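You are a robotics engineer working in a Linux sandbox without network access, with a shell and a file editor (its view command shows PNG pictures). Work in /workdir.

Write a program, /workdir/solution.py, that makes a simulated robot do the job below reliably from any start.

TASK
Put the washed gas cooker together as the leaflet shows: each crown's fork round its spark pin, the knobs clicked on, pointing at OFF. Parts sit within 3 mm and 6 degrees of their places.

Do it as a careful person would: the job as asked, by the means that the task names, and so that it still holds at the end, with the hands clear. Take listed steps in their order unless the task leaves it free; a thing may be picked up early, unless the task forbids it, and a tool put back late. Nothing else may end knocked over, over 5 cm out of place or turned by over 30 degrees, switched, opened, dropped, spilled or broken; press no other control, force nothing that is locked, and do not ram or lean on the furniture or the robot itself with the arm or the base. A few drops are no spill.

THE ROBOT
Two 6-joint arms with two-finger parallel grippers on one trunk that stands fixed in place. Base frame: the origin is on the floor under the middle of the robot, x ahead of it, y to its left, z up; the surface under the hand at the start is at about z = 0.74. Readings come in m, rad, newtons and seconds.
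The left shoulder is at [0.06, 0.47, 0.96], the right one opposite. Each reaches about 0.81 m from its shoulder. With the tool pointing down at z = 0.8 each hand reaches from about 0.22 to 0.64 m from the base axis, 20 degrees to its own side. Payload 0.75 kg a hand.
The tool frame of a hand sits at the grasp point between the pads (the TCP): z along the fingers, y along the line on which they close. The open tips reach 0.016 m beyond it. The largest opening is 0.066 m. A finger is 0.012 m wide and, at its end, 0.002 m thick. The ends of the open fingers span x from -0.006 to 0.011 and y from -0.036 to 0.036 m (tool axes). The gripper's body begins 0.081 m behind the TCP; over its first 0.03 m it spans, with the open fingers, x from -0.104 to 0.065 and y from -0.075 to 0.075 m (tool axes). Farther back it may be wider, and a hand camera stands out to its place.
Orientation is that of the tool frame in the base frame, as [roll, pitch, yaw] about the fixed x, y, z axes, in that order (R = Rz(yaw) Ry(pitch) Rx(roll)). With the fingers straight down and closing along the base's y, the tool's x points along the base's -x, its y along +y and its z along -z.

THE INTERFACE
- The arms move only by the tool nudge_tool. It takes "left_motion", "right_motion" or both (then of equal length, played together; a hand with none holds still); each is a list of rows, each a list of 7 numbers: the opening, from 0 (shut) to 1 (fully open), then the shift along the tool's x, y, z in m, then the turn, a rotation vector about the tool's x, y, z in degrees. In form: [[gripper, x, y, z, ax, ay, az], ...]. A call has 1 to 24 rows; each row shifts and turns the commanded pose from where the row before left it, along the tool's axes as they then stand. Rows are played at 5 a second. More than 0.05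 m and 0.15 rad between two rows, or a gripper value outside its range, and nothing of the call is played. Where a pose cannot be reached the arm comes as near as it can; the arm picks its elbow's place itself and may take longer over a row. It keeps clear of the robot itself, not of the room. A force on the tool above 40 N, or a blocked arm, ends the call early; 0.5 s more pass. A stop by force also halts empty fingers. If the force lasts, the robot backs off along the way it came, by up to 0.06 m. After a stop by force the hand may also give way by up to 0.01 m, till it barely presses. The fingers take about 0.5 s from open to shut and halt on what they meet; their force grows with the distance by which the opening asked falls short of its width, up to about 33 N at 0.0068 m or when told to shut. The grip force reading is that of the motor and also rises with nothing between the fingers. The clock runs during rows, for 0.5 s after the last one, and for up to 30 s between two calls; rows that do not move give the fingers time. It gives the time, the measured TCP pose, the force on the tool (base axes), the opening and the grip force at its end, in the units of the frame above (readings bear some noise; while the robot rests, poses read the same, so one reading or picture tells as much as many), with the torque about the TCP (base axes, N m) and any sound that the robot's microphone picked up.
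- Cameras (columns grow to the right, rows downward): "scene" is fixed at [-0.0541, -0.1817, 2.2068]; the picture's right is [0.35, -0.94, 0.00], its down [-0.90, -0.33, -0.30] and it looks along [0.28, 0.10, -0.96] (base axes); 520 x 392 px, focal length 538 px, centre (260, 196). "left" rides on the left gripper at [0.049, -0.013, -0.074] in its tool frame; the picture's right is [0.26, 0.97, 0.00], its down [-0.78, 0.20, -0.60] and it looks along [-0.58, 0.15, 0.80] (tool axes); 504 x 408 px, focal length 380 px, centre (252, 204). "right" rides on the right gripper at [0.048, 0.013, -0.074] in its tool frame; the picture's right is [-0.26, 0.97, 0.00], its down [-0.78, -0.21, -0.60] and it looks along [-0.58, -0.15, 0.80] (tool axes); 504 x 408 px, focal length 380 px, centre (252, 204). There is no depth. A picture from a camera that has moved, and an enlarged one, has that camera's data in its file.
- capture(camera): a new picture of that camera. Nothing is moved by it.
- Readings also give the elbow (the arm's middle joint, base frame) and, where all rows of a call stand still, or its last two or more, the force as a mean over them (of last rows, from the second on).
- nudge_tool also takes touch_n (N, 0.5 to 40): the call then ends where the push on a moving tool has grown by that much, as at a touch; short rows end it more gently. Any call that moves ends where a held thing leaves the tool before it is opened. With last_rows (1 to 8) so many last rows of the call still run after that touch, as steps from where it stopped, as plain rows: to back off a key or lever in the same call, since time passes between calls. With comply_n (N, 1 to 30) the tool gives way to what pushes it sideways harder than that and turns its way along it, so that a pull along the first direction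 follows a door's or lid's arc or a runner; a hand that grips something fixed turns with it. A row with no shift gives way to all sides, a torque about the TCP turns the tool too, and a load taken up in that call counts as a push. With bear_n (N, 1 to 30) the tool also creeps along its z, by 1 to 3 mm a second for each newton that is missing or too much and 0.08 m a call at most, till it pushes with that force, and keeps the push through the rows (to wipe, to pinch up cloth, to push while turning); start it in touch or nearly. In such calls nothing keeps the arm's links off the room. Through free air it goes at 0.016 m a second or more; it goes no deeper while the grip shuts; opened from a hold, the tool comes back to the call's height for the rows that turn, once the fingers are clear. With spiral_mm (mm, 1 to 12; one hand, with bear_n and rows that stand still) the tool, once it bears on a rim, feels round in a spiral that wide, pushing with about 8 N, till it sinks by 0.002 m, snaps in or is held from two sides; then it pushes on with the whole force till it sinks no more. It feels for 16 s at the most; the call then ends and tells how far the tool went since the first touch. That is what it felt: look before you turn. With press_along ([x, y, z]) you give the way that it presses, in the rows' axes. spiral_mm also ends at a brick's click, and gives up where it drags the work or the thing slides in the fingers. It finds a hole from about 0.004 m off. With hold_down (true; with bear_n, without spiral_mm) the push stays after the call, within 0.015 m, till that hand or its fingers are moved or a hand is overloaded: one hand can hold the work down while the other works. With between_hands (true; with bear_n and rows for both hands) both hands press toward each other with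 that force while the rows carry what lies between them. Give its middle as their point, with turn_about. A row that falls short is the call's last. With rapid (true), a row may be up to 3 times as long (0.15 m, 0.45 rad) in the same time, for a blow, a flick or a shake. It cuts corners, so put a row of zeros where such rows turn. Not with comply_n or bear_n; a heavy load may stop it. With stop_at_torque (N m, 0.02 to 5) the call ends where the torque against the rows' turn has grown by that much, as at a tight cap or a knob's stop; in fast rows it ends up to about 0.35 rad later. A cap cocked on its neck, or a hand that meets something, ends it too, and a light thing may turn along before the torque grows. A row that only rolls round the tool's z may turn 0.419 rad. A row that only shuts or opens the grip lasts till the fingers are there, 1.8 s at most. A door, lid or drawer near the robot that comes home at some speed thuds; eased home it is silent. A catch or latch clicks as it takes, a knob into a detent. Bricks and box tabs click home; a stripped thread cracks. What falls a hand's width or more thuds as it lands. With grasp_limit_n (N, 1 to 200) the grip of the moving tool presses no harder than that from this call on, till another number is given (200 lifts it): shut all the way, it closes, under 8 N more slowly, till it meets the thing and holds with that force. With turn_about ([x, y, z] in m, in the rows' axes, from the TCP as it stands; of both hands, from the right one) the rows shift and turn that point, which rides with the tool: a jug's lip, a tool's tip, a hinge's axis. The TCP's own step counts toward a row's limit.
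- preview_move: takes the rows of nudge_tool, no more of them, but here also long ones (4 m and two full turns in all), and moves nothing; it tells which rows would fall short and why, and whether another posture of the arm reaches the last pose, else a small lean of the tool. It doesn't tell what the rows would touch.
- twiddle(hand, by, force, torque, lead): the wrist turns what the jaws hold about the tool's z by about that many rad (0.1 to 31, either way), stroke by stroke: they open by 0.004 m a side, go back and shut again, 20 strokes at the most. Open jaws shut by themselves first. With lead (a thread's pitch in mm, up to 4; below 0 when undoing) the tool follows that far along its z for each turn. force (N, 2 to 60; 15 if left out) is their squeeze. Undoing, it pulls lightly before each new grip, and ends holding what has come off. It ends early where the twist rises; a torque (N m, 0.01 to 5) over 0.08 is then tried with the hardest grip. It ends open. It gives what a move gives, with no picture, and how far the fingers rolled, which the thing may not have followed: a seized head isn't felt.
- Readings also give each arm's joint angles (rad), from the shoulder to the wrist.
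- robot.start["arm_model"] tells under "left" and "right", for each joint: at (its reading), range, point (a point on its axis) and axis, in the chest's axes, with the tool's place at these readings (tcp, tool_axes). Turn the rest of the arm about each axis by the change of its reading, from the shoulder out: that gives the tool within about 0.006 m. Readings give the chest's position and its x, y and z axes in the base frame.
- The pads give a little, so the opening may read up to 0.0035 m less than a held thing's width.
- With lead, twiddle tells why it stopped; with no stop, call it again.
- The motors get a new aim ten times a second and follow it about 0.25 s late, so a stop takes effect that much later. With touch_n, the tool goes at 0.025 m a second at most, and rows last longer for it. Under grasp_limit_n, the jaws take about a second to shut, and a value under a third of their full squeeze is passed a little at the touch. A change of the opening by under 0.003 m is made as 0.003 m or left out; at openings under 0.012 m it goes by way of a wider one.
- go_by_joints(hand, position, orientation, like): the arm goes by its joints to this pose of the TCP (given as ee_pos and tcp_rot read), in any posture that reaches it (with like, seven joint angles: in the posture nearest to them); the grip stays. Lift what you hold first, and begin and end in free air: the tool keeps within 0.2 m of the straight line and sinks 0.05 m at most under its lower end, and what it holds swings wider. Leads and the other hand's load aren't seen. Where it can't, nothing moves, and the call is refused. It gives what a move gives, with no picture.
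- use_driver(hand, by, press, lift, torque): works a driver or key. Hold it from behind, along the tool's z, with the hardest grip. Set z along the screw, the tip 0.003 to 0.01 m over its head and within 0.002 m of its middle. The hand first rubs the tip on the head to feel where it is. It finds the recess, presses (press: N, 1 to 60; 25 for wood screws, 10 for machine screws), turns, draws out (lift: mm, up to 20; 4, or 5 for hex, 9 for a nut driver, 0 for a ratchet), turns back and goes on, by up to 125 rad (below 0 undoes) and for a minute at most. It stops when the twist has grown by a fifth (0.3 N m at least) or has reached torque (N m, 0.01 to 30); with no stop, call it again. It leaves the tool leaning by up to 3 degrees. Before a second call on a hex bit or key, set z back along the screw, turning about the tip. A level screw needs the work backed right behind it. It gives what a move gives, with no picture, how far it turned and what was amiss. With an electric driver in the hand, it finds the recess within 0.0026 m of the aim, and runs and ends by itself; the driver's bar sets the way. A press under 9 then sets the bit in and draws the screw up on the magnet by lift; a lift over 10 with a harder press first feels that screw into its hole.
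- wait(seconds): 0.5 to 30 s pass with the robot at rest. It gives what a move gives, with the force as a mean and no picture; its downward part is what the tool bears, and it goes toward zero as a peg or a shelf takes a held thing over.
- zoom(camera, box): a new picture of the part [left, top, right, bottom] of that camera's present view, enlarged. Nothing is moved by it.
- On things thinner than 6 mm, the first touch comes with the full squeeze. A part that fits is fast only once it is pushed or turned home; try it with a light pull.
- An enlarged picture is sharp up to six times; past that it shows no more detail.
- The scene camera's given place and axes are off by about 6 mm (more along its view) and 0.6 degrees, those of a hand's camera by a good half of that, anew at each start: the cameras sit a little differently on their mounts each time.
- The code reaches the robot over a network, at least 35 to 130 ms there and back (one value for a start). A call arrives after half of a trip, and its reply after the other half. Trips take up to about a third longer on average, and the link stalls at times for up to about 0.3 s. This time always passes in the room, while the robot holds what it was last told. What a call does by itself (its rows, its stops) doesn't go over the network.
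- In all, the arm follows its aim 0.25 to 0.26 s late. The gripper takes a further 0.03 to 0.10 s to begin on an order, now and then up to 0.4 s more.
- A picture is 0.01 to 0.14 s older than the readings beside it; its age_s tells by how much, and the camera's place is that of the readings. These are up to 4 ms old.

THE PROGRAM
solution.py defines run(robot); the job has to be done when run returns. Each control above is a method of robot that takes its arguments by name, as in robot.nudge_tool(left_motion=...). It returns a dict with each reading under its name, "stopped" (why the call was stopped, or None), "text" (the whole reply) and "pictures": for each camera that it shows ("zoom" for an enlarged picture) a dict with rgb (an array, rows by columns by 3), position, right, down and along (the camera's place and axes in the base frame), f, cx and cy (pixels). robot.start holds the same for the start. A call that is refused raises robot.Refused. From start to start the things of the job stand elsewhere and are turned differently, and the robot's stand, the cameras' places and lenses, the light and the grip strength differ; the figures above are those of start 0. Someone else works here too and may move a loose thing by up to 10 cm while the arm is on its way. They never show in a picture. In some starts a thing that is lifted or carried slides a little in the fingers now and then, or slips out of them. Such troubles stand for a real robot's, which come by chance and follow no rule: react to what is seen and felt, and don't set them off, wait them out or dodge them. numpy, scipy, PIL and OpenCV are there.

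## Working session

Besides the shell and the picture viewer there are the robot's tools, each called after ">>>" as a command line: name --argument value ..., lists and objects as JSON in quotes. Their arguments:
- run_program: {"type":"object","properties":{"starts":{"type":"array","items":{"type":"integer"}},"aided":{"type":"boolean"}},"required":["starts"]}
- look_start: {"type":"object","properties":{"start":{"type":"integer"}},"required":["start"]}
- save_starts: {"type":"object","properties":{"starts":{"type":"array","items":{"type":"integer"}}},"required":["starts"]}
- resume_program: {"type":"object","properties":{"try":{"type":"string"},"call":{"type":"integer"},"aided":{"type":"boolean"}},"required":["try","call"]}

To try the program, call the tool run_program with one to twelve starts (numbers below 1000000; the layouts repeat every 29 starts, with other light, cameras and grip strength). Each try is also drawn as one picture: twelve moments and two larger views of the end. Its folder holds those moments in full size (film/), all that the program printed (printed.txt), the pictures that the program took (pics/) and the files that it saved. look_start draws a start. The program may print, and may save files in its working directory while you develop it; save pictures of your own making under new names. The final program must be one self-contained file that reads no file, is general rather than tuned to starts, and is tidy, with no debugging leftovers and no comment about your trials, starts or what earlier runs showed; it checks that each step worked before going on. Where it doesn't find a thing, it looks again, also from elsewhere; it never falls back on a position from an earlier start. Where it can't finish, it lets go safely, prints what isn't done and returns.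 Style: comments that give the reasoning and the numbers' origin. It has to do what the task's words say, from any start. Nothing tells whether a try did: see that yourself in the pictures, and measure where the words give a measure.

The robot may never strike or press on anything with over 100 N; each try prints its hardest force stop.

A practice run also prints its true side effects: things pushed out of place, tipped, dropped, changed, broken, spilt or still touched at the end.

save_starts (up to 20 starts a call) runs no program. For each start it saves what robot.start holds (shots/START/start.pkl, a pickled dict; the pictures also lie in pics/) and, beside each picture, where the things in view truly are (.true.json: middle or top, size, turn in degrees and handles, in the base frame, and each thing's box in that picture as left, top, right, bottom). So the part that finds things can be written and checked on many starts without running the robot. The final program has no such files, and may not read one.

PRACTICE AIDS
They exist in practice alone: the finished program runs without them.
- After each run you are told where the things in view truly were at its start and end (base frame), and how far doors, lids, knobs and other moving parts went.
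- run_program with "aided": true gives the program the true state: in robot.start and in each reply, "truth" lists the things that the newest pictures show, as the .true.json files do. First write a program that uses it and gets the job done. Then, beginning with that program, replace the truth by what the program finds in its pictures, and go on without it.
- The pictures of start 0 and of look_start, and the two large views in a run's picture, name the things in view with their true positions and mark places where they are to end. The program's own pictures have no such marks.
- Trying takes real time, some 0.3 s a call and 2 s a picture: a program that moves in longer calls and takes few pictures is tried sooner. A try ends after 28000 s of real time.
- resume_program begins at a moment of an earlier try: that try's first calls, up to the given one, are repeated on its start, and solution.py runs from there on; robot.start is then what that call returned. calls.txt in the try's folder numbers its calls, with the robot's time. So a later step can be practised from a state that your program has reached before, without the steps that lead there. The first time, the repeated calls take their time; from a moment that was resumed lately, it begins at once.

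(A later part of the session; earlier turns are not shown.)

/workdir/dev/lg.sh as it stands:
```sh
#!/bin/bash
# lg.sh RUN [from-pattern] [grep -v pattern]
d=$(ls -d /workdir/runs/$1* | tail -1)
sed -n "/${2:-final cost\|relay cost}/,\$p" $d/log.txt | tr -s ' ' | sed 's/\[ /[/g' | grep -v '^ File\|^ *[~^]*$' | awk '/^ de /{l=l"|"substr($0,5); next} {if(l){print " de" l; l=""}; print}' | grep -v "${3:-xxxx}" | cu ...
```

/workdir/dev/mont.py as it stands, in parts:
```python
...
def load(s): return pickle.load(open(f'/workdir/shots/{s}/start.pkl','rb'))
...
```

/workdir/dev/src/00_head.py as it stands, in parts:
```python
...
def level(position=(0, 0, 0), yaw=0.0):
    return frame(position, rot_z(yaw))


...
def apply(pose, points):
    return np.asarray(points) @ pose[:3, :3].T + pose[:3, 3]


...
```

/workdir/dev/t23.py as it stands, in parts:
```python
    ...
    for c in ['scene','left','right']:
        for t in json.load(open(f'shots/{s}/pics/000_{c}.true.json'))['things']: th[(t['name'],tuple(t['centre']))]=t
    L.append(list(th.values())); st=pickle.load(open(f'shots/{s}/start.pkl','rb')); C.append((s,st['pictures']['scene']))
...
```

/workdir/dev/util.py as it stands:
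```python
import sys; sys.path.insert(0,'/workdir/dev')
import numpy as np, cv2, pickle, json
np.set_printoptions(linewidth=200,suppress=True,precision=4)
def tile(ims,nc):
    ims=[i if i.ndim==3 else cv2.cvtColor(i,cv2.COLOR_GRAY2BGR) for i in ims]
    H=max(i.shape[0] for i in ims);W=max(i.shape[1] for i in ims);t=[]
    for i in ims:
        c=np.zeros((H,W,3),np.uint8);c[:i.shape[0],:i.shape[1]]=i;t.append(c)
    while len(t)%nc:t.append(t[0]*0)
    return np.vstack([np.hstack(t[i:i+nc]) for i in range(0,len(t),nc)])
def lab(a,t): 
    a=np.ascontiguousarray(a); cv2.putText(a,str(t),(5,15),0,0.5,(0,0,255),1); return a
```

```bash
cd /workdir; dev/lg.sh 021_start7 '^knob' '^ de ' 220 | head -120
```

```text
knob right final cost 0.0 lean 0 grip 0 t=541
 [107/c471] find knob share 0.84 hits 136 [3.8 -0.8 0.1 -0. 0.3 -0.8]
 de|[1.6 0.1 19.9] f4 e|[4.5 0.4 15.3] f3 e|[6.5 0.9 11.7] f2 |[4.7 1. 7. ] f3 |[3. 0.9 3.7] f3 |[2.2 1. -0.1] f3 e
 at grasp [-2.7 0.7 0.1 0.1 1.3 -0.2] tip [2.2 1. -0.1]
 width 10.7 11.4
 [108/c481] held knob share 0.90 hits 92 [-0.7 0.1 -1.3 0.3 1.7 0.3]
 [109/c483] held knob share 0.93 hits 98 [-0.4 -0.1 -1.7 -0.3 1.4 -0.3]
 [110/c483] cooker share 0.65 hits 22 [0. 0. 0. 0. -0. 0.]
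 de|[-1.5 -0.6 14. ] f1 e|[1.8 2.2 9.1] f1 
 [111/c487] held knob share 0.93 hits 96 [-0. 0. -0.1 -0. -0. 0. ]
 [112/c487] cooker share 0.57 hits 13 [0. -0. 0. 0. 0. -0.]
 hover [-2. -2.1 22.1 0.1 -0.5 -0.1]
 de|[1.9 2.2 9.1] f1 w|[3. 3.2 8.2] f4 we|[2.7 1.7 6.5] f2 e|[0.8 0.5 4.1] f3 |[-0.8 -0.6 -0.2] f2 e|[-1.1 -0.7 -0.6] f7 e|[-0.8 -0.4 -0.6] f8 e|[-0.2 -0.1 -0.8] f10 
 mouth -0.84 [0.2 0. 12.2 0.8 -1.5 0.1]
 STOP 495 stopped in row 24 (right hand): it sank and bears again, or is held from two sides; the commanded pose is now the measured one 616.4
 spiral [-1. -1.8 3.1] [3.5 1.7 1.1 0.3 -0.8 0. ]
 STOP 496 stopped in row 11 (right hand): the force on the tool changed by as much as was asked; the commanded pose now lies on the row's line, as far along as the tool got 619.3
 press 12 [-0.3 -0.6 2.7] 
 STOP 497 stopped in row 17 (right hand): the force on the tool changed by as much as was asked; the commanded pose now lies on the row's line, as far along as the tool got 623.2
 press 20 [2.2 1. 3.7] 
 STOP 498 stopped in row 20 (right hand): the force on the tool changed by as much as was asked; the commanded pose now lies on the row's line, as far along as the tool got 627.8
 press 28 [-4.7 -5.1 1.6] 
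 end [1.5 0.5 1.5 -0.2 0.1 0.5]
 opened [-1.3 -1.3 0.3]
 [113/c502] check knob share 0.86 hits 139 [1.6 1.3 -0.8 0.2 1.2 -1. ]
 [114/c502] cooker share 0.79 hits 30 [-3.8 -1.1 0.2 -0.3 0.7 -0. ]
 OFF SEAT [-1.5 -0. 1.3 -0.3 1.9] -0.58
knob right final cost 0.0 lean 0 grip 0 t=633
 [115/c504] find knob share 0.82 hits 132 [3.9 0.8 -0.6 0.3 -1.5 0.2]
 de|[-0.2 -0.4 20.1] f2 e|[2.9 1.9 15.8] f1 |[3. 1.9 11.7] f1 |[2.7 1.7 8.8] f3 |[2.9 2.2 5.5] f1 e|[1.5 0.7 3.8] f2 |[0.3 -0.2 -0.1] f3 
 at grasp [-0.8 -0. 0.2 0.6 1.6 -0.4] tip [0.3 -0.2 -0.1]
 width 10.7 11.4
 [116/c515] held knob share 0.93 hits 88 [0.4 -0.1 0.9 -0.5 1. -0.2]
 [117/c517] held knob share 0.93 hits 89 [0. 0. 0. 0. -0. 0.]
 [118/c517] cooker share 0.72 hits 25 [0. 0. 0. 0. 0. -0.]
 de|[-0.2 -0.8 14.3] f4 e|[-0.4 -1. 6.7] f2 e|[0.9 -0.2 6. ] f1 
 [119/c522] held knob share 0.93 hits 88 [0. -0. 0.2 0.1 0.1 0.2]
 [120/c522] cooker share 0.71 hits 6 [0. 0. -0. 0. 0. -0.]
 hover [-0.9 0.2 19.3 0.5 -0.1 0.2]
 de|[0.9 -0.2 6.3] f1 e|[2.7 1. 6. ] f1 we|[3.4 1.8 5.8] f3 e|[2.6 0. 4. ] f3 we|[1.7 0.4 3.3] f3 e|[0.1 -0.5 1.9] f3 e|[-1. -0.8 -0.3] f8 e|[-2.3 -0.3 -4.4] f3 we
 mouth -4.36 [2.4 0.2 8.6 0.9 -0.9 0.3]
 sink [2.4 0.2 6.3 0.8 -1. 0.3] [-2.2 -0.7 5.2]
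 sink [2.9 0.2 2.1 0.9 -1. 0.3] [-10.4 -6.1 5.2]
 sink [2.9 0.3 2.1 1. -1. 0.3] [-9. -6.7 6.1]
 STOP 533 stopped in row 9 (right hand): the force on the tool changed by as much as was asked; the commanded pose now lies on the row's line, as far along as the tool got 661.3
 press 12 [3.6 3.2 4.7] 
 STOP 534 stopped in row 14 (right hand): the force on the tool changed by as much as was asked; the commanded pose now lies on the row's line, as far along as the tool got 664.6
 HEARD 534 'snap'
 press 20 [-2.3 -0.4 -0.6] snap
 STOP 535 stopped in row 19 (right hand): the force on the tool changed by as much as was asked; the commanded pose now lies on the row's line, as far along as the tool got 669.0
 press 28 [-12.5 -8.3 -6.4] snap
 end [3. 0.4 0.6 1.1 -1.2 0.3]
 opened [0. -1.4 0.9]
 [121/c539] check knob share 0.79 hits 126 [-3.1 1.1 -4.8 -1. 5.7 0.3]
 [122/c539] cooker share 0.73 hits 26 [-3.5 -0.7 0.2 -0.2 0.6 -0. ]
 OFF SEAT [-4.1 0.4 -3.4 -0.2 5.1] 0.66
knob right final cost 0.0 lean 0 grip 0 t=674
 [123/c541] find knob share 0.84 hits 136 [5.8 0.1 2.8 0.2 -4.9 -1.2]
 de|[-1.8 -0.4 20.7] f2 e|[2.6 1.5 15.7] f2 |[2.9 2. 11.9] f2 |[2.2 2.2 8.2] f0 |[3. 1.9 6.3] f3 e|[1.7 1.1 3.6] f4 |[0.7 0.7 0.7] f3 
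 at grasp [-1.3 0.8 -0.6 0.6 1.7 -0.3] tip [0.7 0.7 0.7]
 width 10.7 11.4
 HEARD 551 'pop'
 [124/c552] held knob share 0.90 hits 84 [0.1 -0.1 1.8 -0.5 1. 0.5]
 [125/c554] held knob share 0.92 hits 86 [-0. -0. 0.1 0. 0.1 -0. ]
 [126/c554] cooker share 0.60 hits 24 [0. -0. 0. 0. 0. 0.]
 de|[-0.2 0.1 14.6] f4 e|[-0.9 -0.5 7. ] f2 e|[2.7 1.7 7.6] f-0 
 [127/c559] held knob share 0.93 hits 94 [-0.6 0.3 -3.2 0.9 2.2 -0.1]
 [128/c559] cooker share 0.47 hits 9 [0. 0. 0. 0. 0. 0.]
 hover [-3.4 -1.3 17.4 0.9 1.8 -0.3]
 de|[3.3 1.5 4.4] f-0 e|[3.2 1.5 2.8] f3 e|[2.2 0.8 2.2] f3 e|[0.4 -0.6 0.2] f9 w|[0.5 -0.6 0.1] f7 w|[0.5 -0.6 0.1] f10 w|[0.6 -0.5 -0. ] f18 w
 mouth -0.01 [-0.5 0.6 13. 1.3 1.2 -0.3]
 STOP 566 stopped in row 24 (right hand): it sank and bears again, or is held from two sides; the commanded pose is now the measured one 703.0
 spiral [-1.6 -1.7 4.2] [2.5 0. 2.5 1.8 1.1 -0.1]
 sink [2.5 0. 2.6 1.8 1.1 -0.2] [2.9 2.2 4.8]
 sink [2.3 -0.1 2.4 1.7 1.2 -0.1] [3.2 2.9 6.8]
 sink [2.2 -0.1 2.3 1.7 1.2 -0.1] [2.6 2.3 8.9]
 STOP 570 stopped in row 9 (right hand): the force on the tool changed by as much as was asked; the commanded pose now lies on the row's line, as far along as the tool got 707.5
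 HEARD 570 'snap'
 press 12 [-1.7 -0.8 1.6] snap
 STOP 571 stopped in row 13 (right hand): the force on the tool changed by as much as was asked; the commanded pose now lies on the row's line, as far along as the tool got 710.7
 press 20 [-1.5 -0.4 0.4] snap
 STOP 572 stopped in row 19 (right hand): the force on the tool changed by as much as was asked; the commanded pose now lies on the row's line, as far along as the tool got 715.0
 press 28 [-2.8 -2. -0.1] snap
 end [1.6 0.2 -0.1 1.5 1.9 -0. ]
 opened [-0.1 -0.2 3. ]
 [129/c576] check knob share 0.87 hits 141 [0.2 0.4 -0.2 -2. -0.7 -2. ]
 [130/c576] cooker share 0.71 hits 27 [-3. -0.5 0.1 -0.2 0.6 0. ]
 OFF SEAT [-1.8 -0.2 0.4 -0.7 1.8] -1.97
knob right final cost 0.0 lean 0 grip 0 t=720
 [131/c578] find knob share 0.87 hits 141 [3.9 1. -1.4 0.6 -1.4 0.6]
 de|[2.2 0.6 22.6] f4 e|[1.7 0.1 15.6] f2 e|[2.3 0.7 11.1] f2 |[2.5 0.8 8.2] f3 |[1.7 0.6 3.4] f2 |[1.9 0. 0.9] f2 |[2. 0.1 0.8] f6 |[2.1 0.3 0.8] f7 e|[1.9 0. 0.8] f4 |[1.9 0. 0.8] f5 |[1.9 0.1 0.8] f6 |[2. 0.1 0.7] f11
 at grasp [-2.4 0.2 -0.6 0.6 1.2 -0. ] tip [2. 0.1 0.7]
 width 10.7 11.4
 HEARD 593 'pop'
 [132/c594] held knob share 0.92 hits 87 [-0.2 -0.1 1.9 -0.5 0.8 0.4]
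 [133/c596] held knob share 0.93 hits 88 [0. -0. 0.1 0.1 0. 0.1]
 [134/c596] cooker share 0.71 hits 25 [0. 0. -0. 0. 0. 0.]
 de|[-0.1 0.4 13.5] f4 e|[-1.1 -0.7 6.6] f-0 e|[1.1 1. 6.1] f2 
 [135/c601] held knob share 0.92 hits 87 [-0. 0. 0. 0.1 0. -0.1]
 [136/c601] cooker share 0.54 hits 11 [0. -0. -0. -0. -0. -0.]
 hover [-1.2 -0.9 19.1 0.2 -0.4 0.1]
 de|[1.1 0.9 6.1] f2 |[1.5 1.4 4. ] f4 e|[-0.4 -0.4 0.7] f1 e|[-0.2 -0.1 -0.1] f6 |[-0.1 -0.1 -0.1] f6 |[-0.1 -0. -0.2] f13 
 mouth -0.16 [0.1 0. 12.8 0.7 -1.2 0.2]
 STOP 607 stopped in row 24 (right hand): it sank and bears again, or is held from two sides; the commanded pose is now the measured one 752.5
 spiral [-1. 0.1 3.7] [3. 0.6 1.8 0. -0.5 -0.2]
 STOP 608 stopped in row 11 (right hand): the force on the tool changed by as much as was asked; the commanded pose now lies on the row's line, as far along as the tool got 755.1
 press 12 [-0.4 -0.3 3.3] 
 STOP 609 stopped in row 15 (right hand): the force on the tool changed by as much as was asked; the commanded pose now lies on the row's line, as far along as the tool got 758.6
 HEARD 609 'snap'
 press 20 [-10. -6.8 -4.2] snap
 STOP 610 stopped in row 17 (right hand): the force on the tool changed by as much as was asked; the commanded pose now lies on the row's line, as far along as the tool got 762.6
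 press 28 [-12.3 -8.1 -4.5] snap
 end [2.9 0.2 1. -0.3 -0.1 0. ]
 opened [0. -0.8 0.3]
 [137/c614] check knob share 0.87 hits 141 [-0.8 0.6 -0.8 0.3 1.3 -0.4]
 [138/c614] cooker share 0.73 hits 28 [-3. -0.7 0.2 -0.2 0.6 0.1]
 OFF SEAT [-1.5 -0.3 0.9 -0.3 1.8] -0.35
knob right final cost 0.0 lean 0 grip 0 t=768
 [139/c616] find knob share 0.77 hits 125 [3.8 0.5 -2.2 0.3 -1.4 -0.2]
 de|[2. 1.6 22.9] f4 e|[1.9 1.4 17.6] f3 e|[2.3 1.5 12.4] f3 |[1.5 1.4 7.4] f1 |[1.4 0.2 3.8] f2 |[0.5 -0.5 1.1] f2 |[0.6 -0.4 1. ] f3 |[0.7 -0.4 0.9] f5 |[0.7 -0.3 0.9] f8 |[0.8 -0.3 0.9] f10 
```

```bash
cd /workdir; dev/lg.sh 021_start15 'final cost\|relay cost' '^ de ' 200 | grep -n -B12 -A12 'not seen in the fingers' | head -60; cat dev/off.py; cat dev/ov.py
```

```text
39-medium crown left relay cost 9.3 lean 43 grip 0 t=209
40- [29/c119] find medium crown share 0.74 hits 296 [-0.4 -0.2 -0.1 -0.4 -0.1 -141.6]
41-medium crown left relay cost 12.7 lean 43 grip 2 t=214
42- [30/c121] find medium crown share 0.67 hits 243 [-0.1 -0.1 0.4 0.3 0.1 140.4]
43-medium crown left relay cost 9.1 lean 43 grip 0 t=220
44- [31/c123] find medium crown share 0.72 hits 243 [0.3 -0.2 -0.1 0.1 0.1 8.3]
45-medium crown left relay cost 9.2 lean 43 grip 0 t=225
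46- [32/c125] find medium crown share 0.73 hits 251 [-0.3 -0.1 -0.1 -0.2 0.1 -0.6]
47- de|[0. 1.1 19.6] f6 e|[2.3 -1.8 15.7] f6 |[3. -2.5 14.2] f5 |[1.3 -1.8 8.2] f4 |[1. -1.8 5.8] f2 |[-0.3 -0.2 -0.6] f5 
48- at grasp [0.3 -0.4 0.4 0. 0.8 0.4] tip [-0.3 -0.2 -0.6]
49- width 49.3 50.0
50- [33/c135] held medium crown share 0.18 hits 43 [0.8 -1.2 -0.2 -0.8 0.5 0. ]
51:TROUBLE medium crown it is not seen in the fingers
52- de|[-1.3 0.1 18. ] f4 e|[0.9 -1.2 11.4] f5 |[-0.6 -1.4 7.5] f5 |[-1. -0.6 4.9] f5 |[-3.8 -1.1 0.9] f5 |[-3.9 -0.6 -1.1] f6 |[-3.3 -0.4 -1.5] f9 |[-3.2 -0.5 -1.5] f9 |[-2.6 -0.6 -1.6] f12 
53- opened [-1. 0.2 -2.3]
54- blob [510. 276.] [('mown', 0.55, 88)]
55- [34/c152] seen medium crown share 0.55 hits 241 [-0.5 -1.5 0.1 0.1 0. -159.7]
56-medium crown left relay cost 2.6 lean 0 grip 0 t=266
57- [35/c154] find medium crown share 0.67 hits 223 [6.8 3.1 -0.9 -0.1 0.2 -0.3]
58- de|[-1.5 1.3 20.1] f4 e|[4. -1.7 14.6] f4 e|[5.1 -3.2 11.5] f4 |[4.3 -3.1 8.7] f3 |[2.2 -2.1 3.4] f4 |[0.7 -1.9 -0.5] f4 
59- at grasp [-0.3 -2.3 0.6 -0.8 0.9 -0.1] tip [0.7 -1.9 -0.5]
60- width 48.3 50.0
61- [36/c164] held medium crown share 0.51 hits 182 [0.7 -0.1 1.5 -0. 0. -0.5]
62- de|[2.2 0.3 20.5] f4 e|[0.8 1.3 12.4] f0 e|[1.6 -0.2 9.6] f2 |[1.8 -0.8 5.1] f1 |[1.7 -2.6 3.9] f4 |[1.1 -1.9 1.9] f5 |[1.1 -1.9 1.8] f7 |[1.2 -1.8 1.8] f10 
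63- opened [-0.9 1. -3.4]
from util import *
import glob,time
exec(''.join(l for f in sorted(glob.glob('/workdir/dev/src/*.py')) for l in open(f) if not l.rstrip().endswith('#DBG')))
class Fake:
    def __init__(s,start): s.start=start
def NOM(h): return frame([.0486,.0129*(1 if h=='right' else -1),-.0738],Rotation.from_euler('xyz',[-36.65,0,90+14.83*(1 if h=='right' else -1)],degrees=True).as_matrix())
def overlay(v,outline,pose,a=None,col=(0,0,255),k=1):
    if a is None: a=cv2.resize((255*(v.rgb[:,:,::-1]/255.)**.6).astype(np.uint8),None,fx=k,fy=k,interpolation=cv2.INTER_CUBIC)
    P,_=outline(apply(inv(pose),v.camera[:3,3])); uv=v.pixels(apply(pose,P))
    for u in np.round((uv[v.is_free(uv)]+.5)*k-.5).astype(int): a[u[1],u[0]]=col
    return a
def T6(p): return (to_twist(p)*[1e3,1e3,1e3,57.3,57.3,57.3]).round(1)
def mkview(d):
    g=d['given']; v=View(dict(rgb=d['rgb'],f=d['f'],cx=d['centre'][0]+.5,cy=d['centre'][1]+.5,right=g[:3,0],down=g[:3,1],along=g[:3,2],position=g[:3,3]))
    v.camera=d['camera']; v.free=np.unpackbits(d['free'])[:v.free.size].reshape(v.free.shape).copy(); v.reading=d['reading']; return v
def mk(n):
    w=n.split(); return {'crown':lambda:Crown(w[0]),'cap':lambda:Cap(w[0]),'knob':Knob,'support':Support}[w[-1]]()
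def kept(run):
    K=pickle.load(open(sorted(glob.glob(f'/workdir/runs/{run}*'))[-1]+'/keep.pkl','rb'))
    return {a[0]:(tag,*a[1:]) for tag,a in K if isinstance(a[0],int)},K
import sys,cv2,glob; sys.path.insert(0,'/workdir/dev')
from util import *
d=sorted(glob.glob('/workdir/runs/'+sys.argv[1]+'*'))[-1]; ids=[]
for a in sys.argv[3:]:
    ids+=list(range(int(a.split('-')[0]),int(a.split('-')[-1])+1))
cv2.imwrite('/workdir/dev/a.png',tile([cv2.imread(f'{d}/o{i:03d}.jpg') for i in ids],int(sys.argv[2])))
```

```bash
cd /workdir; python dev/ov.py 021_start15 3 28-33
```

```text
(no output)
```

View /workdir/dev/a.png

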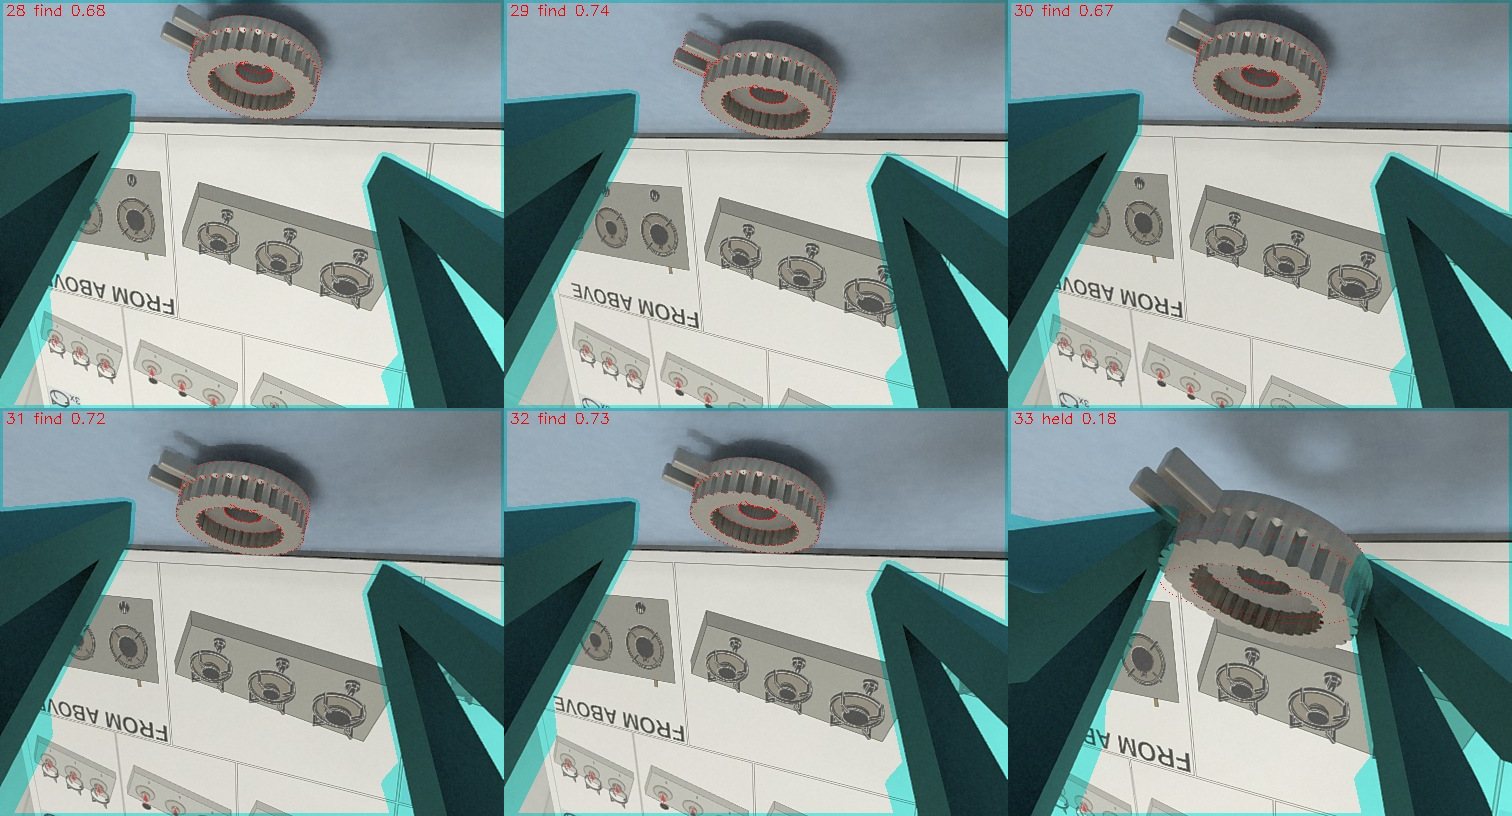

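```bash
cd /workdir; for s in 3 7 11 15; do echo "== $s"; dev/lg.sh 021_start$s 'final cost' '^ de ' 170 | grep -E 'final cost|mouth|spiral|STOP|OFF SEAT|TROUBLE| end ' | awk '/^knob/{exit} {print}' | sed 's/stopped in row 24 (\(left\|right\) hand): //; s/; the commanded pose is now the measured one//' | awk '/final cost/{printf "\n%s %s %s L%s:",$1,$2,$3,$8; next} {printf "%s",$0}' | cut -c1-330 | head -14; echo; done
```

```text
== 3

small crown left L0: mouth -3.32 [0.4 1.6 5.7 1.1 0.4 0.6] end [0.5 1.6 1.7 1.2 0.5 0.6] OFF SEAT [-0.1 0.7 1. 0.5 -0.7] -0.54
medium crown right L0: mouth -6.8 [-1.1 0.1 2.2 -0.9 1. -0.2] end [-1.4 0.3 1.7 -0.9 1.1 -0.2] OFF SEAT [-0.3 -0.5 0.7 0.7 -1. ] 0.56
large crown left L25: mouth -4.35 [-1.2 1.5 4.6 0.9 1.6 0.1] end [-1.3 1. 1.8 0.9 1.5 -0.1] OFF SEAT [-1.1 0.5 1.1 -0.1 -0.1] -0.74
small cap left L20: mouth -4.19 [-0.5 0.1 2.3 0.5 1. -0.3] end [-0.7 0.3 1.9 0.6 1.1 -0.2] OFF SEAT [0.2 -0.6 -0.3 -0. -0.8] 0.0
medium cap left L15: mouth -1.27 [0.1 -0.5 5.2 0.2 0.7 -0.2] STOP 255 stopped in row 12 (left hand): it sank and bears again, or is held from two sides 332.8 spiral [2.1 -3.8 0.7] [-0.6 1. -0.1 0.5 1.2 -0.1] end [-0.6 1. -0.1 0.5 1.2 -0.1] OFF SEAT [0.4 -0.2 -0.5 0. -0.7] 0.0
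large cap left L0: mouth -1.69 [0.3 -0.1 4.8 -0.4 -0.2 -0.3] spiral [9.6 6.1 8.2] [-1. 1.7 2.2 -1.4 -1.3 -0.2] end [-0.9 1.3 0.8 -1.4 -1.3 -0.2]TROUBLE large cap it is not seen on its seat
large cap left L0:TROUBLE large cap it is not where it wasTROUBLE large cap no grasp reaches itTROUBLE large cap no grasp reaches it
large cap left L0:TROUBLE large cap it is not where it wasTROUBLE large cap no grasp reaches itTROUBLE large cap no grasp reaches it
large cap left L0:TROUBLE large cap no grasp reaches it
large cap left L0:TROUBLE large cap it is not where it was
large cap left L0:TROUBLE large cap it is not where it was
large cap left L0:TROUBLE large cap it is not where it was
large cap left L0:TROUBLE large cap it is not where it was

== 7

small crown left L0: mouth -5.77 [1.2 -1.2 3.2 -1.9 -0.6 0.2] end [0.6 -0.3 3. -1.8 -0.5 0.4] OFF SEAT [-0.9 0.2 1.2 0.1 0.8] 0.7
medium crown left L15: mouth 1.34 [-1.2 2.3 10.3 -1. -0.7 0.6] STOP 120 it sank and bears again, or is held from two sides 176.0 spiral [-2.7 3.4 1.8] [0.6 -0.4 1.1 -0.7 -1.1 0.5] end [0.6 -0.4 1.1 -0.7 -1.1 0.5] OFF SEAT [-1.5 -0.5 1.3 -0.3 -0.3] 0.6
large crown right L10:
large crown right L10: mouth 1.05 [-1.6 -1.6 10. 0.8 -0.7 -0.6] STOP 153 it sank and bears again, or is held from two sides 222.8 spiral [-0.1 -0.8 1.1] [1. 0.5 1.8 1.5 -1.2 -0.7] end [1. 0.5 1.8 1.5 -1.2 -0.7] OFF SEAT [0.8 -0.9 0.1 0.6 0.3] -0.38
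small cap right L15: mouth -0.22 [0.3 -0.5 6.3 -0.2 1.1 0. ] STOP 192 it sank and bears again, or is held from two sides 268.7 spiral [-0.9 -1. 4.1] [-0.3 0.9 0.4 -0.3 1.5 -0.1] end [-0.3 0.9 0.4 -0.3 1.5 -0.1] OFF SEAT [0.4 -1. 0.3 -2. -0.2] 0.0
medium cap left L30: STOP 221 stopped in row 1 (left hand): the force on the tool passed its limit at 40 N (the readings are from after the stop) TROUBLE medium cap the left arm stopped: stopped in row 1 (left hand): the force on the tool passed its limit at 40 N (the readings are from after the stop); the commande
medium cap left L30: STOP 254 stopped in row 1 (left hand): the force on the tool passed its limit at 40 N (the readings are from after the stop) TROUBLE medium cap the left arm stopped: stopped in row 1 (left hand): the force on the tool passed its limit at 40 N (the readings are from after the stop); the commandeTROUBLE medium
medium cap left L30: mouth -4.14 [1.8 0.3 2.4 -0.3 -2. 0.2] end [1.7 0.3 1.6 -0.3 -2.1 0.2] OFF SEAT [0.8 -0. 0.5 -0.6 -0.2] 0.0
large cap right L0: mouth -3.84 [-1.7 -0.2 2.7 1.2 2.2 0.3] end [-1.8 -0.2 1.9 1.2 2.3 0.4] OFF SEAT [0.7 1.6 0. -2.1 1.6] 0.0
pot support left L0: mouth -4.78 [-0.1 0.8 1. 2. 0.9 -0.3] end [-0.1 0.8 1. 2. 0.9 -0.3] OFF SEAT [-0.8 -0.1 2.5 0.6 -0.1] -0.22
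pot support right L15: mouth -3.49 [1.3 0.3 2.3 1. -1.8 -0. ] end [1.2 -0.7 0.4 1. -1.8 0.2] OFF SEAT [-0.1 1.6 1.5 0.2 0.2] 0.55
pot support left L0: mouth -4.77 [-1.8 1.3 1. 1.1 1.3 0.7] end [-1.8 1.3 1. 1.1 1.3 0.7] OFF SEAT [-0.4 0.6 2.1 -0.3 0.6] 0.8

== 11

small crown right L0: mouth -4.33 [-0.8 -0.8 4.7 -0.4 0.4 0.1] end [-0.9 -0.6 1.5 -0.5 0.5 0.1] OFF SEAT [-0.3 -0.1 1. 0.3 -0.3] 1.61
medium crown right L0: mouth -3.55 [-0.9 0.3 5.5 -1.2 1.8 -0.1] end [-0.6 0.2 1.7 -1.2 1.8 -0.1] OFF SEAT [-0. 0.4 0.9 0.7 -0.8] 0.64
large crown right L15: mouth -4.12 [-0.9 -0.6 4.9 -1.1 1.1 -0.5] end [-0. 0.3 1.9 -0.9 1. -0.5] OFF SEAT [-0.3 0.3 0.8 0.4 -0.3] 2.32
small cap right L15: mouth -3.87 [-1.9 -1.2 2.6 -0.8 1.4 0.5] end [-1.5 -0.4 1. -0.6 1.3 0.4] OFF SEAT [-0.7 -0.4 -0.6 0.1 -1.2] 0.0
medium cap right L0: mouth -0.83 [0.1 0.9 5.7 0.7 -0.4 0.4] spiral [-0.4 -11.2 9.4] [0.8 4.1 5.3 1. 0.5 2.8] end [0.8 4.1 5.3 1. 0.5 2.8] OFF SEAT [0.5 -1.9 -0.8 -0.7 0.8] 0.0
large cap right L15: mouth -3.55 [0.5 0.7 2.9 -0.3 1.3 0.5] end [0.9 0.6 0.7 -0.3 1.1 0.4]TROUBLE large cap it is not seen on its seatTROUBLE large cap no grasp reaches itTROUBLE large cap no grasp reaches itTROUBLE large cap no grasp reaches itTROUBLE large cap no grasp reaches itTROUBLE large cap no grasp reaches itTROUBLE lar

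== 15

small crown right L0: mouth -3.44 [-0.5 0.4 5.6 -1.3 0.8 -0.2] end [0.7 0.5 1.9 -1.4 0.5 -0.1] OFF SEAT [0.5 0.7 1.2 -0.2 0. ] -2.38TROUBLE medium crown it is not seen in the fingers
medium crown right L0: mouth -3.34 [-1.2 -1.1 5.6 -0.9 0.9 -0.1] end [-0.2 -0.6 2.1 -0.9 0.8 -0. ] OFF SEAT [0.4 0.1 1.1 0. -0.1] 1.29
large crown left L0: mouth -5.08 [-0.7 1. 3.9 1.2 1.1 0.2] end [-0.4 0.5 1.9 1.2 1.1 0.2] OFF SEAT [0.1 0. 0.8 -0.4 -0.3] -0.3
small cap right L20: mouth -5.11 [0.3 -1.4 1.4 -1.2 0.9 -0.6] end [0.3 -1.4 1.4 -1.2 0.9 -0.6] OFF SEAT [1.1 -0.4 0.1 1.1 -0.5] 0.0
medium cap right L0: mouth -1.81 [0.4 -0.9 4.7 -1.9 0.2 -0.4] spiral [18.4 8.7 9.8] [-0.9 -2.4 -0. -0.3 -0.7 -0.9] end [-0.9 -2.4 -0. -0.3 -0.7 -0.9] OFF SEAT [-1.5 -0.8 0.5 -1.3 1.3] 0.0
large cap left L0: mouth -1.27 [-0.2 0.5 5.2 0.9 -0.8 0.5] spiral [7.4 -9.7 9.1] [1.4 -1.8 -0.8 2.3 -0.6 0.4] end [1.4 -1.8 -0.8 2.3 -0.6 0.4] OFF SEAT [1.8 -0.4 -0.4 0.5 0.1] 0.0
pot support left L0: mouth -3.44 [-0.9 0.5 2.3 1. 0.5 -0.7] end [-0.9 0.7 1.6 1. 0.5 -0.6] OFF SEAT [-1. -0.6 2.2 0.5 0.7] -0.02
pot support right L0: mouth -1.07 [0.9 -0.3 4.7 0.8 0.9 -0.2] end [0.9 -0.3 4.7 0.8 0.9 -0.2] OFF SEAT [-0.8 1.3 1. 0.9 -0.4] -0.27
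pot support left L5: mouth -2.73 [-0.6 0.1 3. 1. 0.4 0.2] end [-0.6 0.1 3. 1. 0.4 0.2] OFF SEAT [-0.6 -0.9 1.5 -0.3 0.1] 0.17
```

```bash
cd /workdir; grep -rhoi '.\{80\}out of reach.\{160\}' runs/*/log.txt runs/*/printed.txt runs/*/calls.txt 2>/dev/null | head -3; head -c 1500 runs/022_start3/log.txt; tail -n 30 solution.py
```

```text
import numpy as np
def run(robot):
    def show(tag,o):
        print(tag,o['stopped'],'|',[l for l in o['text'].split('\n') if not l.startswith(('left_','right_','chest'))], o['left_ee_pos'],o['left_tcp_rot'],o['left_contact_force'])
        return o
    Z=[0.0]*7
    o=show('start',robot.wait(seconds=0.5))
    o=show('spiral',robot.nudge_tool(left_motion=[Z]*24,bear_n=8,spiral_mm=4,press_along=[0,0,1]))
    o=show('still',robot.nudge_tool(left_motion=[Z]*2))
    try:
        o=show('joints',robot.go_by_joints(hand='left',position=o['left_ee_pos'],orientation=o['left_tcp_rot'],like=o['left_joint angles']))
    except robot.Refused as e: print('refused',e)
    o=show('spiral',robot.nudge_tool(left_motion=[Z]*24,bear_n=8,spiral_mm=4,press_along=[0,0,1]))
    o=show('spiral',robot.nudge_tool(left_motion=[Z]*3,bear_n=8,spiral_mm=1,press_along=[0,0,1]))
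    o=show('open',robot.nudge_tool(left_motion=[[1.0]+Z[1:]]*3))
    o=show('up',robot.nudge_tool(left_motion=[[1.0,0,0,-0.02,0,0,0]]*5))
    o=show('far',robot.nudge_tool(left_motion=[[1.0,-0.04,0,0,0,0,0]]*8))
    o=show('back',robot.nudge_tool(left_motion=[[1.0,0.04,0,0,0,0,0]]*8))head: cannot open 'runs/022_start3/log.txt' for reading: No such file or directory
```

```bash
cd /workdir; cut -c1-620 runs/022_start3/printed.txt; dev/lg.sh 021_start11 'medium cap right final' 'xxx' 600 | sed -n 1,32p
```

```text
start None | ['time: 409.6'] [0.4062, 0.2675, 0.8418] [-3.066, 0.005, 2.686] [-4.5, 2.4, 14.0]
spiral None | ['time: 426.4', "left joints allow a turn about the tool's z of: [2.967, -2.967]", 'the left tool went since the first touch: [-0.0025, -0.0011, -0.0004]'] [0.403, 0.2663, 0.8415] [-3.079, 0.021, 2.693] [7.0, 4.3, 7.8]
still None | ['time: 427.4', "left joints allow a turn about the tool's z of: [2.967, -2.967]"] [0.403, 0.2663, 0.8415] [-3.079, 0.019, 2.693] [7.5, 4.9, 8.0]
joints None | ['time: 428.1'] [0.4033, 0.2666, 0.8415] [-3.081, 0.021, 2.691] [0.8, -0.2, 6.9]
spiral None | ['time: 445.3', "left joints allow a turn about the tool's z of: [2.967, -2.967]", 'the left tool went since the first touch: [0.0012, -0.001, -0.0043]'] [0.404, 0.2654, 0.8368] [-3.115, 0.023, 2.693] [12.7, -2.0, 12.1]
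spiral None | ['time: 462.0', "left joints allow a turn about the tool's z of: [2.967, -2.967]", 'the left tool went since the first touch: [0.0, 0.0001, -0.0002]'] [0.404, 0.2655, 0.8366] [-3.116, 0.017, 2.7] [6.0, 3.9, 6.8]
open None | ['time: 463.4', "left joints allow a turn about the tool's z of: [2.967, -2.967]"] [0.3995, 0.2637, 0.8348] [-3.112, 0.007, 2.71] [6.2, 1.4, 4.9]
up None | ['time: 464.9', "left joints allow a turn about the tool's z of: [2.967, -2.967]"] [0.3941, 0.2653, 0.9162] [-3.107, -0.04, 2.689] [0.1, -0.8, -7.6]
far None | ['time: 466.7', 'left hand out of reach, approached as far as the arm can: row 5 (row 5: the arm is stretched; short by 0.014 m and 0.0 rad)', "left joints allow a turn about the tool's z of: [2.967, -2.967]"] [0.5663, 0.1826, 0.9291] [-3.105, 0.0, 2.688] [-11.0, 4.4, -0.9]
back None | ['time: 469.2', "left joints allow a turn about the tool's z of: [3.142, -2.967]"] [0.2767, 0.3248, 0.9275] [-3.108, -0.021, 2.689] [8.7, -4.3, -0.5]
medium cap right final cost 0.0 lean 0 grip 0 t=387
 [60/c271] find medium cap share 0.98 hits 78 [-1.5 -3.6 0.4 -0. 0.8 -0. ]
 de|[0.7 0.6 20.7] f2 e|[4.3 4.3 16.6] f1 |[3.7 3.8 12.1] f3 |[3.7 4.2 8.9] f3 e|[2.8 3.6 6.7] f2 |[0.6 1.6 1.9] f2 |[0.5 1.5 1.2] f4 |[-0. 0.9 -0.7] f4 
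 at grasp [-1.3 0.6 0.8 -0.1 2.5 0.2] tip [-0. 0.9 -0.7]
 width 49.6 51.0
 [61/c283] held medium cap share 0.98 hits 55 [0.1 0.8 0.9 0.9 0.2 0. ]
 [62/c285] held medium cap share 0.93 hits 52 [-0. 0. 0.1 0.3 1. -0. ]
 [63/c285] cooker share 0.73 hits 45 [0.1 -0.5 0.6 0.2 0.1 0.2]
 de|[0.2 -1. 13.8] f3 e|[-0.6 -1.2 6.3] f-0 e|[1.7 0. 6.4] f0 
 [64/c290] held medium cap share 0.86 hits 48 [0. -0.1 -0.3 -0.7 -0. -0. ]
 [65/c290] cooker share 0.73 hits 45 [-0.6 -0.4 0.1 0. -0.3 0.6]
 hover [-1.7 -1.3 12.6 -0.2 0. 0.4]
 de|[2.2 0.3 6.1] f0 w|[2.5 0.5 6.2] f-0 w|[2.5 0.5 5.9] f-0 w|[2.6 0.8 5.9] f-0 |[3.7 1.9 5.2] f4 e|[2.4 1.3 3.5] f4 e|[-0.3 0. 1.7] f4 e|[-0.8 -0.6 -0.4] f5 e|[-0.5 -0.5 -0.5] f10 e|[-0.5 -0.7 -0.8] f15 e
 mouth -0.83 [0.1 0.9 5.7 0.7 -0.4 0.4]
 spiral [-0.4 -11.2 9.4] [0.8 4.1 5.3 1. 0.5 2.8]
 end [0.8 4.1 5.3 1. 0.5 2.8]
 opened [-6.7 7.1 -5.4]
 [66/c304] check medium cap share 0.91 hits 72 [-3.1 -3.8 -6.4 -0.4 0. -2.8]
 [67/c304] cooker share 0.71 hits 123 [0.5 -0.7 0.4 0. -0.3 -0.1]
 OFF SEAT [0.5 -1.9 -0.8 -0.7 0.8] 0.0
large cap right final cost 0.7 lean 15 grip 0 t=442
 [68/c306] find large cap share 0.89 hits 71 [-1.5 1.3 -2. 0.1 -1.2 -0. ]
 de|[0.9 -0.2 21.5] f4 e|[4.2 0.3 15.4] f3 |[4.9 0.4 13.6] f3 |[2.1 0. 7.9] f2 |[2.4 -0.2 5.8] f4 |[0.4 -0.4 0.7] f3 |[0.4 -0.4 0.4] f2 
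 at grasp [-0.8 -0.5 -0.3 0. 1.3 0.3] tip [0.4 -0.4 0.4]
 width 57.7 59.0
 [69/c317] held large cap share 0.90 hits 60 [-1.1 -0.4 0.5 -0.4 -0.6 -0. ]
 [70/c319] held large cap share 0.87 hits 58 [-0.1 -0. 0.2 -0.2 0.1 -0. ]
 [71/c319] cooker share 0.84 hits 36 [0. 1.3 -0.5 0.3 -0.1 -0.1]
 de|[1.3 -0.1 13.4] f-2 e|[1.8 0.3 8.6] f-1 
 [72/c323] held large cap share 0.91 hits 60 [-0.1 0. 0. 0.1 0. -0. ]
 [73/c323] cooker share 0.74 hits 42 [1.8 0.7 0.9 -0.4 -0.1 0.5]
 hover [1.5 -1.3 14.5 -0.3 0.8 0.4]
```

```bash
cd /workdir; cat > dev/t31.py <<'E'
from off import *
import json
a=np.full((760,1500,3),255,np.uint8); R=[]
for s in range(29):
    th={}
    for c in ['scene','left','right']:
        for t in json.load(open(f'shots/{s}/pics/000_{c}.true.json'))['things']: th[(t['name'],tuple(t['centre']))]=t
    ck=[t for t in th.values() if 'cooker' in t['name']][0]; C=level(ck['centre'][:2]+[.798],(ck['yaw']+90)*DEG)@level([.015,0,0])
    px=lambda p:(int(750-p[1]*1000),int(900-p[0]*1000))
    cv2.polylines(a,[np.array([px(p) for p in apply(C,COOKER_BOX[[0,2,6,4]])])],True,(200,200,200),1)
    for t in th.values():
        if 'cooker' in t['name']: continue
        k=t['name'].split()[-1]; col={'crown':(0,0,255),'cap':(0,0,0),'knob':(255,0,0),'support':(0,160,0)}.get(k,(255,0,255))
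        cv2.putText(a,str(s),(px(t['centre'])[0]-6,px(t['centre'])[1]+4),0,.4,col,1)
        l=apply(inv(C),t['centre']); gap=np.hypot(max(COOKER_FRONT-l[0],l[0]-COOKER_BACK,0),max(abs(l[1])-COOKER_SIDE,0))
        d=min(np.hypot(t['centre'][0]-.06,t['centre'][1]-y) for y in(.47,-.47))
        if k in('crown','cap','knob','support'): R.append((k,s,round(gap*1e3),round(d*1e3),t['centre'][0]>C[0,3] and abs(l[1])<.27))
cv2.imwrite('dev/a.png',a)
for k in('crown','cap','knob','support'):
    print(k,'min gap',sorted(r[2] for r in R if r[0]==k)[:6],'max d',sorted((r[3],r[1]) for r in R if r[0]==k)[-5:],'behind',[r[1:4] for r in R if r[0]==k and r[4]])
E
python dev/t31.py
```

```text
crown min gap [44, 72, 74, 75, 76, 78] max d [(725, 11), (726, 26), (727, 19), (728, 8), (734, 28)] behind [(0, 86, 604), (0, 93, 602), (0, 153, 718), (1, 111, 605), (1, 76, 660), (2, 168, 664), (2, 173, 614), (2, 100, 589), (3, 99, 675), (3, 90, 536), (3, 153, 625), (4, 99, 559), (4, 160, 691), (4, 144, 718), (5, 152, 698), (5, 135, 630), (5, 157, 613), (6, 109, 574), (6, 84, 537), (6, 133, 633), (7, 118, 599), (7, 101, 573), (7, 88, 630), (8, 167, 728), (8, 100, 546), (8, 111, 597), (9, 115, 633), (9, 189, 570), (9, 94, 508), (10, 105, 615), (10, 114, 601), (10, 119, 674), (11, 134, 610), (11, 139, 653), (11, 156, 725), (12, 174, 620), (12, 78, 560), (12, 80, 598), (13, 111, 722), (13, 140, 716), (14, 188, 679), (14, 106, 525), (14, 84, 546), (15, 99, 581), (15, 167, 651), (15, 175, 724), (16, 72, 604), (16, 75, 534), (16, 153, 659), (17, 111, 597), (17, 160, 542), (17, 194, 627), (18, 88, 561), (18, 172, 648), (19, 124, 608), (19, 188, 727), (19, 81, 594), (20, 166, 623), (20, 231, 694), (20, 108, 647), (21, 170, 673), (21, 96, 581), (21, 95, 623), (22, 164, 644), (22, 87, 600), (22, 88, 654),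 (23, 152, 687), (23, 133, 562), (23, 171, 686), (24, 100, 588), (24, 93, 654), (24, 169, 723), (25, 100, 640), (25, 115, 562), (25, 104, 600), (26, 99, 672), (26, 174, 660), (26, 171, 726), (27, 126, 635), (27, 184, 587), (27, 74, 494), (28, 162, 734), (28, 167, 660), (28, 133, 700)]
cap min gap [64, 64, 65, 66, 66, 68] max d [(705, 26), (712, 10), (713, 13), (715, 20), (716, 22)] behind [(0, 143, 585), (0, 193, 702), (1, 257, 680), (1, 166, 705), (1, 172, 677), (2, 122, 572), (2, 73, 618), (2, 76, 637), (3, 121, 673), (3, 146, 651), (3, 70, 588), (4, 66, 629), (4, 166, 661), (5, 163, 675), (5, 64, 642), (5, 169, 600), (6, 221, 642), (6, 68, 620), (6, 148, 691), (7, 74, 621), (7, 74, 677), (8, 72, 637), (8, 127, 657), (8, 101, 612), (9, 125, 483), (9, 81, 462), (10, 156, 712), (10, 138, 606), (10, 81, 664), (11, 87, 622), (11, 163, 697), (12, 118, 507), (12, 86, 527), (12, 178, 619), (13, 64, 697), (14, 97, 580), (14, 115, 642), (15, 117, 558), (15, 91, 640), (15, 76, 616), (16, 146, 698), (16, 72, 669), (16, 65, 606), (17, 110, 538), (17, 80, 602), (18, 177, 636), (18, 92, 644), (19, 176, 604), (19, 95, 545), (19, 140, 681), (20, 181, 715), (20, 87, 644), (21, 92, 687), (21, 83, 590), (22, 139, 570), (22, 88, 656), (22, 183, 716), (23, 191, 653), (23, 91, 597), (24, 185, 624), (24, 90, 634), (25, 194, 693), (25, 130, 699), (26, 85, 674), (27, 166, 599), (27, 168, 665), (27, 95, 618), (28, 70, 656), (28, 66, 703)]
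knob min gap [36, 43, 44, 46, 47, 54] max d [(633, 13), (636, 17), (651, 16), (687, 9), (701, 4)] behind [(1, 124, 573), (4, 268, 701), (6, 105, 524), (8, 124, 595), (13, 84, 633), (14, 110, 534), (16, 158, 651), (20, 61, 516), (21, 149, 617), (27, 73, 524), (28, 66, 573)]
support min gap [78, 90, 92, 92, 95, 95] max d [(590, 28), (596, 8), (596, 23), (602, 10), (608, 22)] behind []
```

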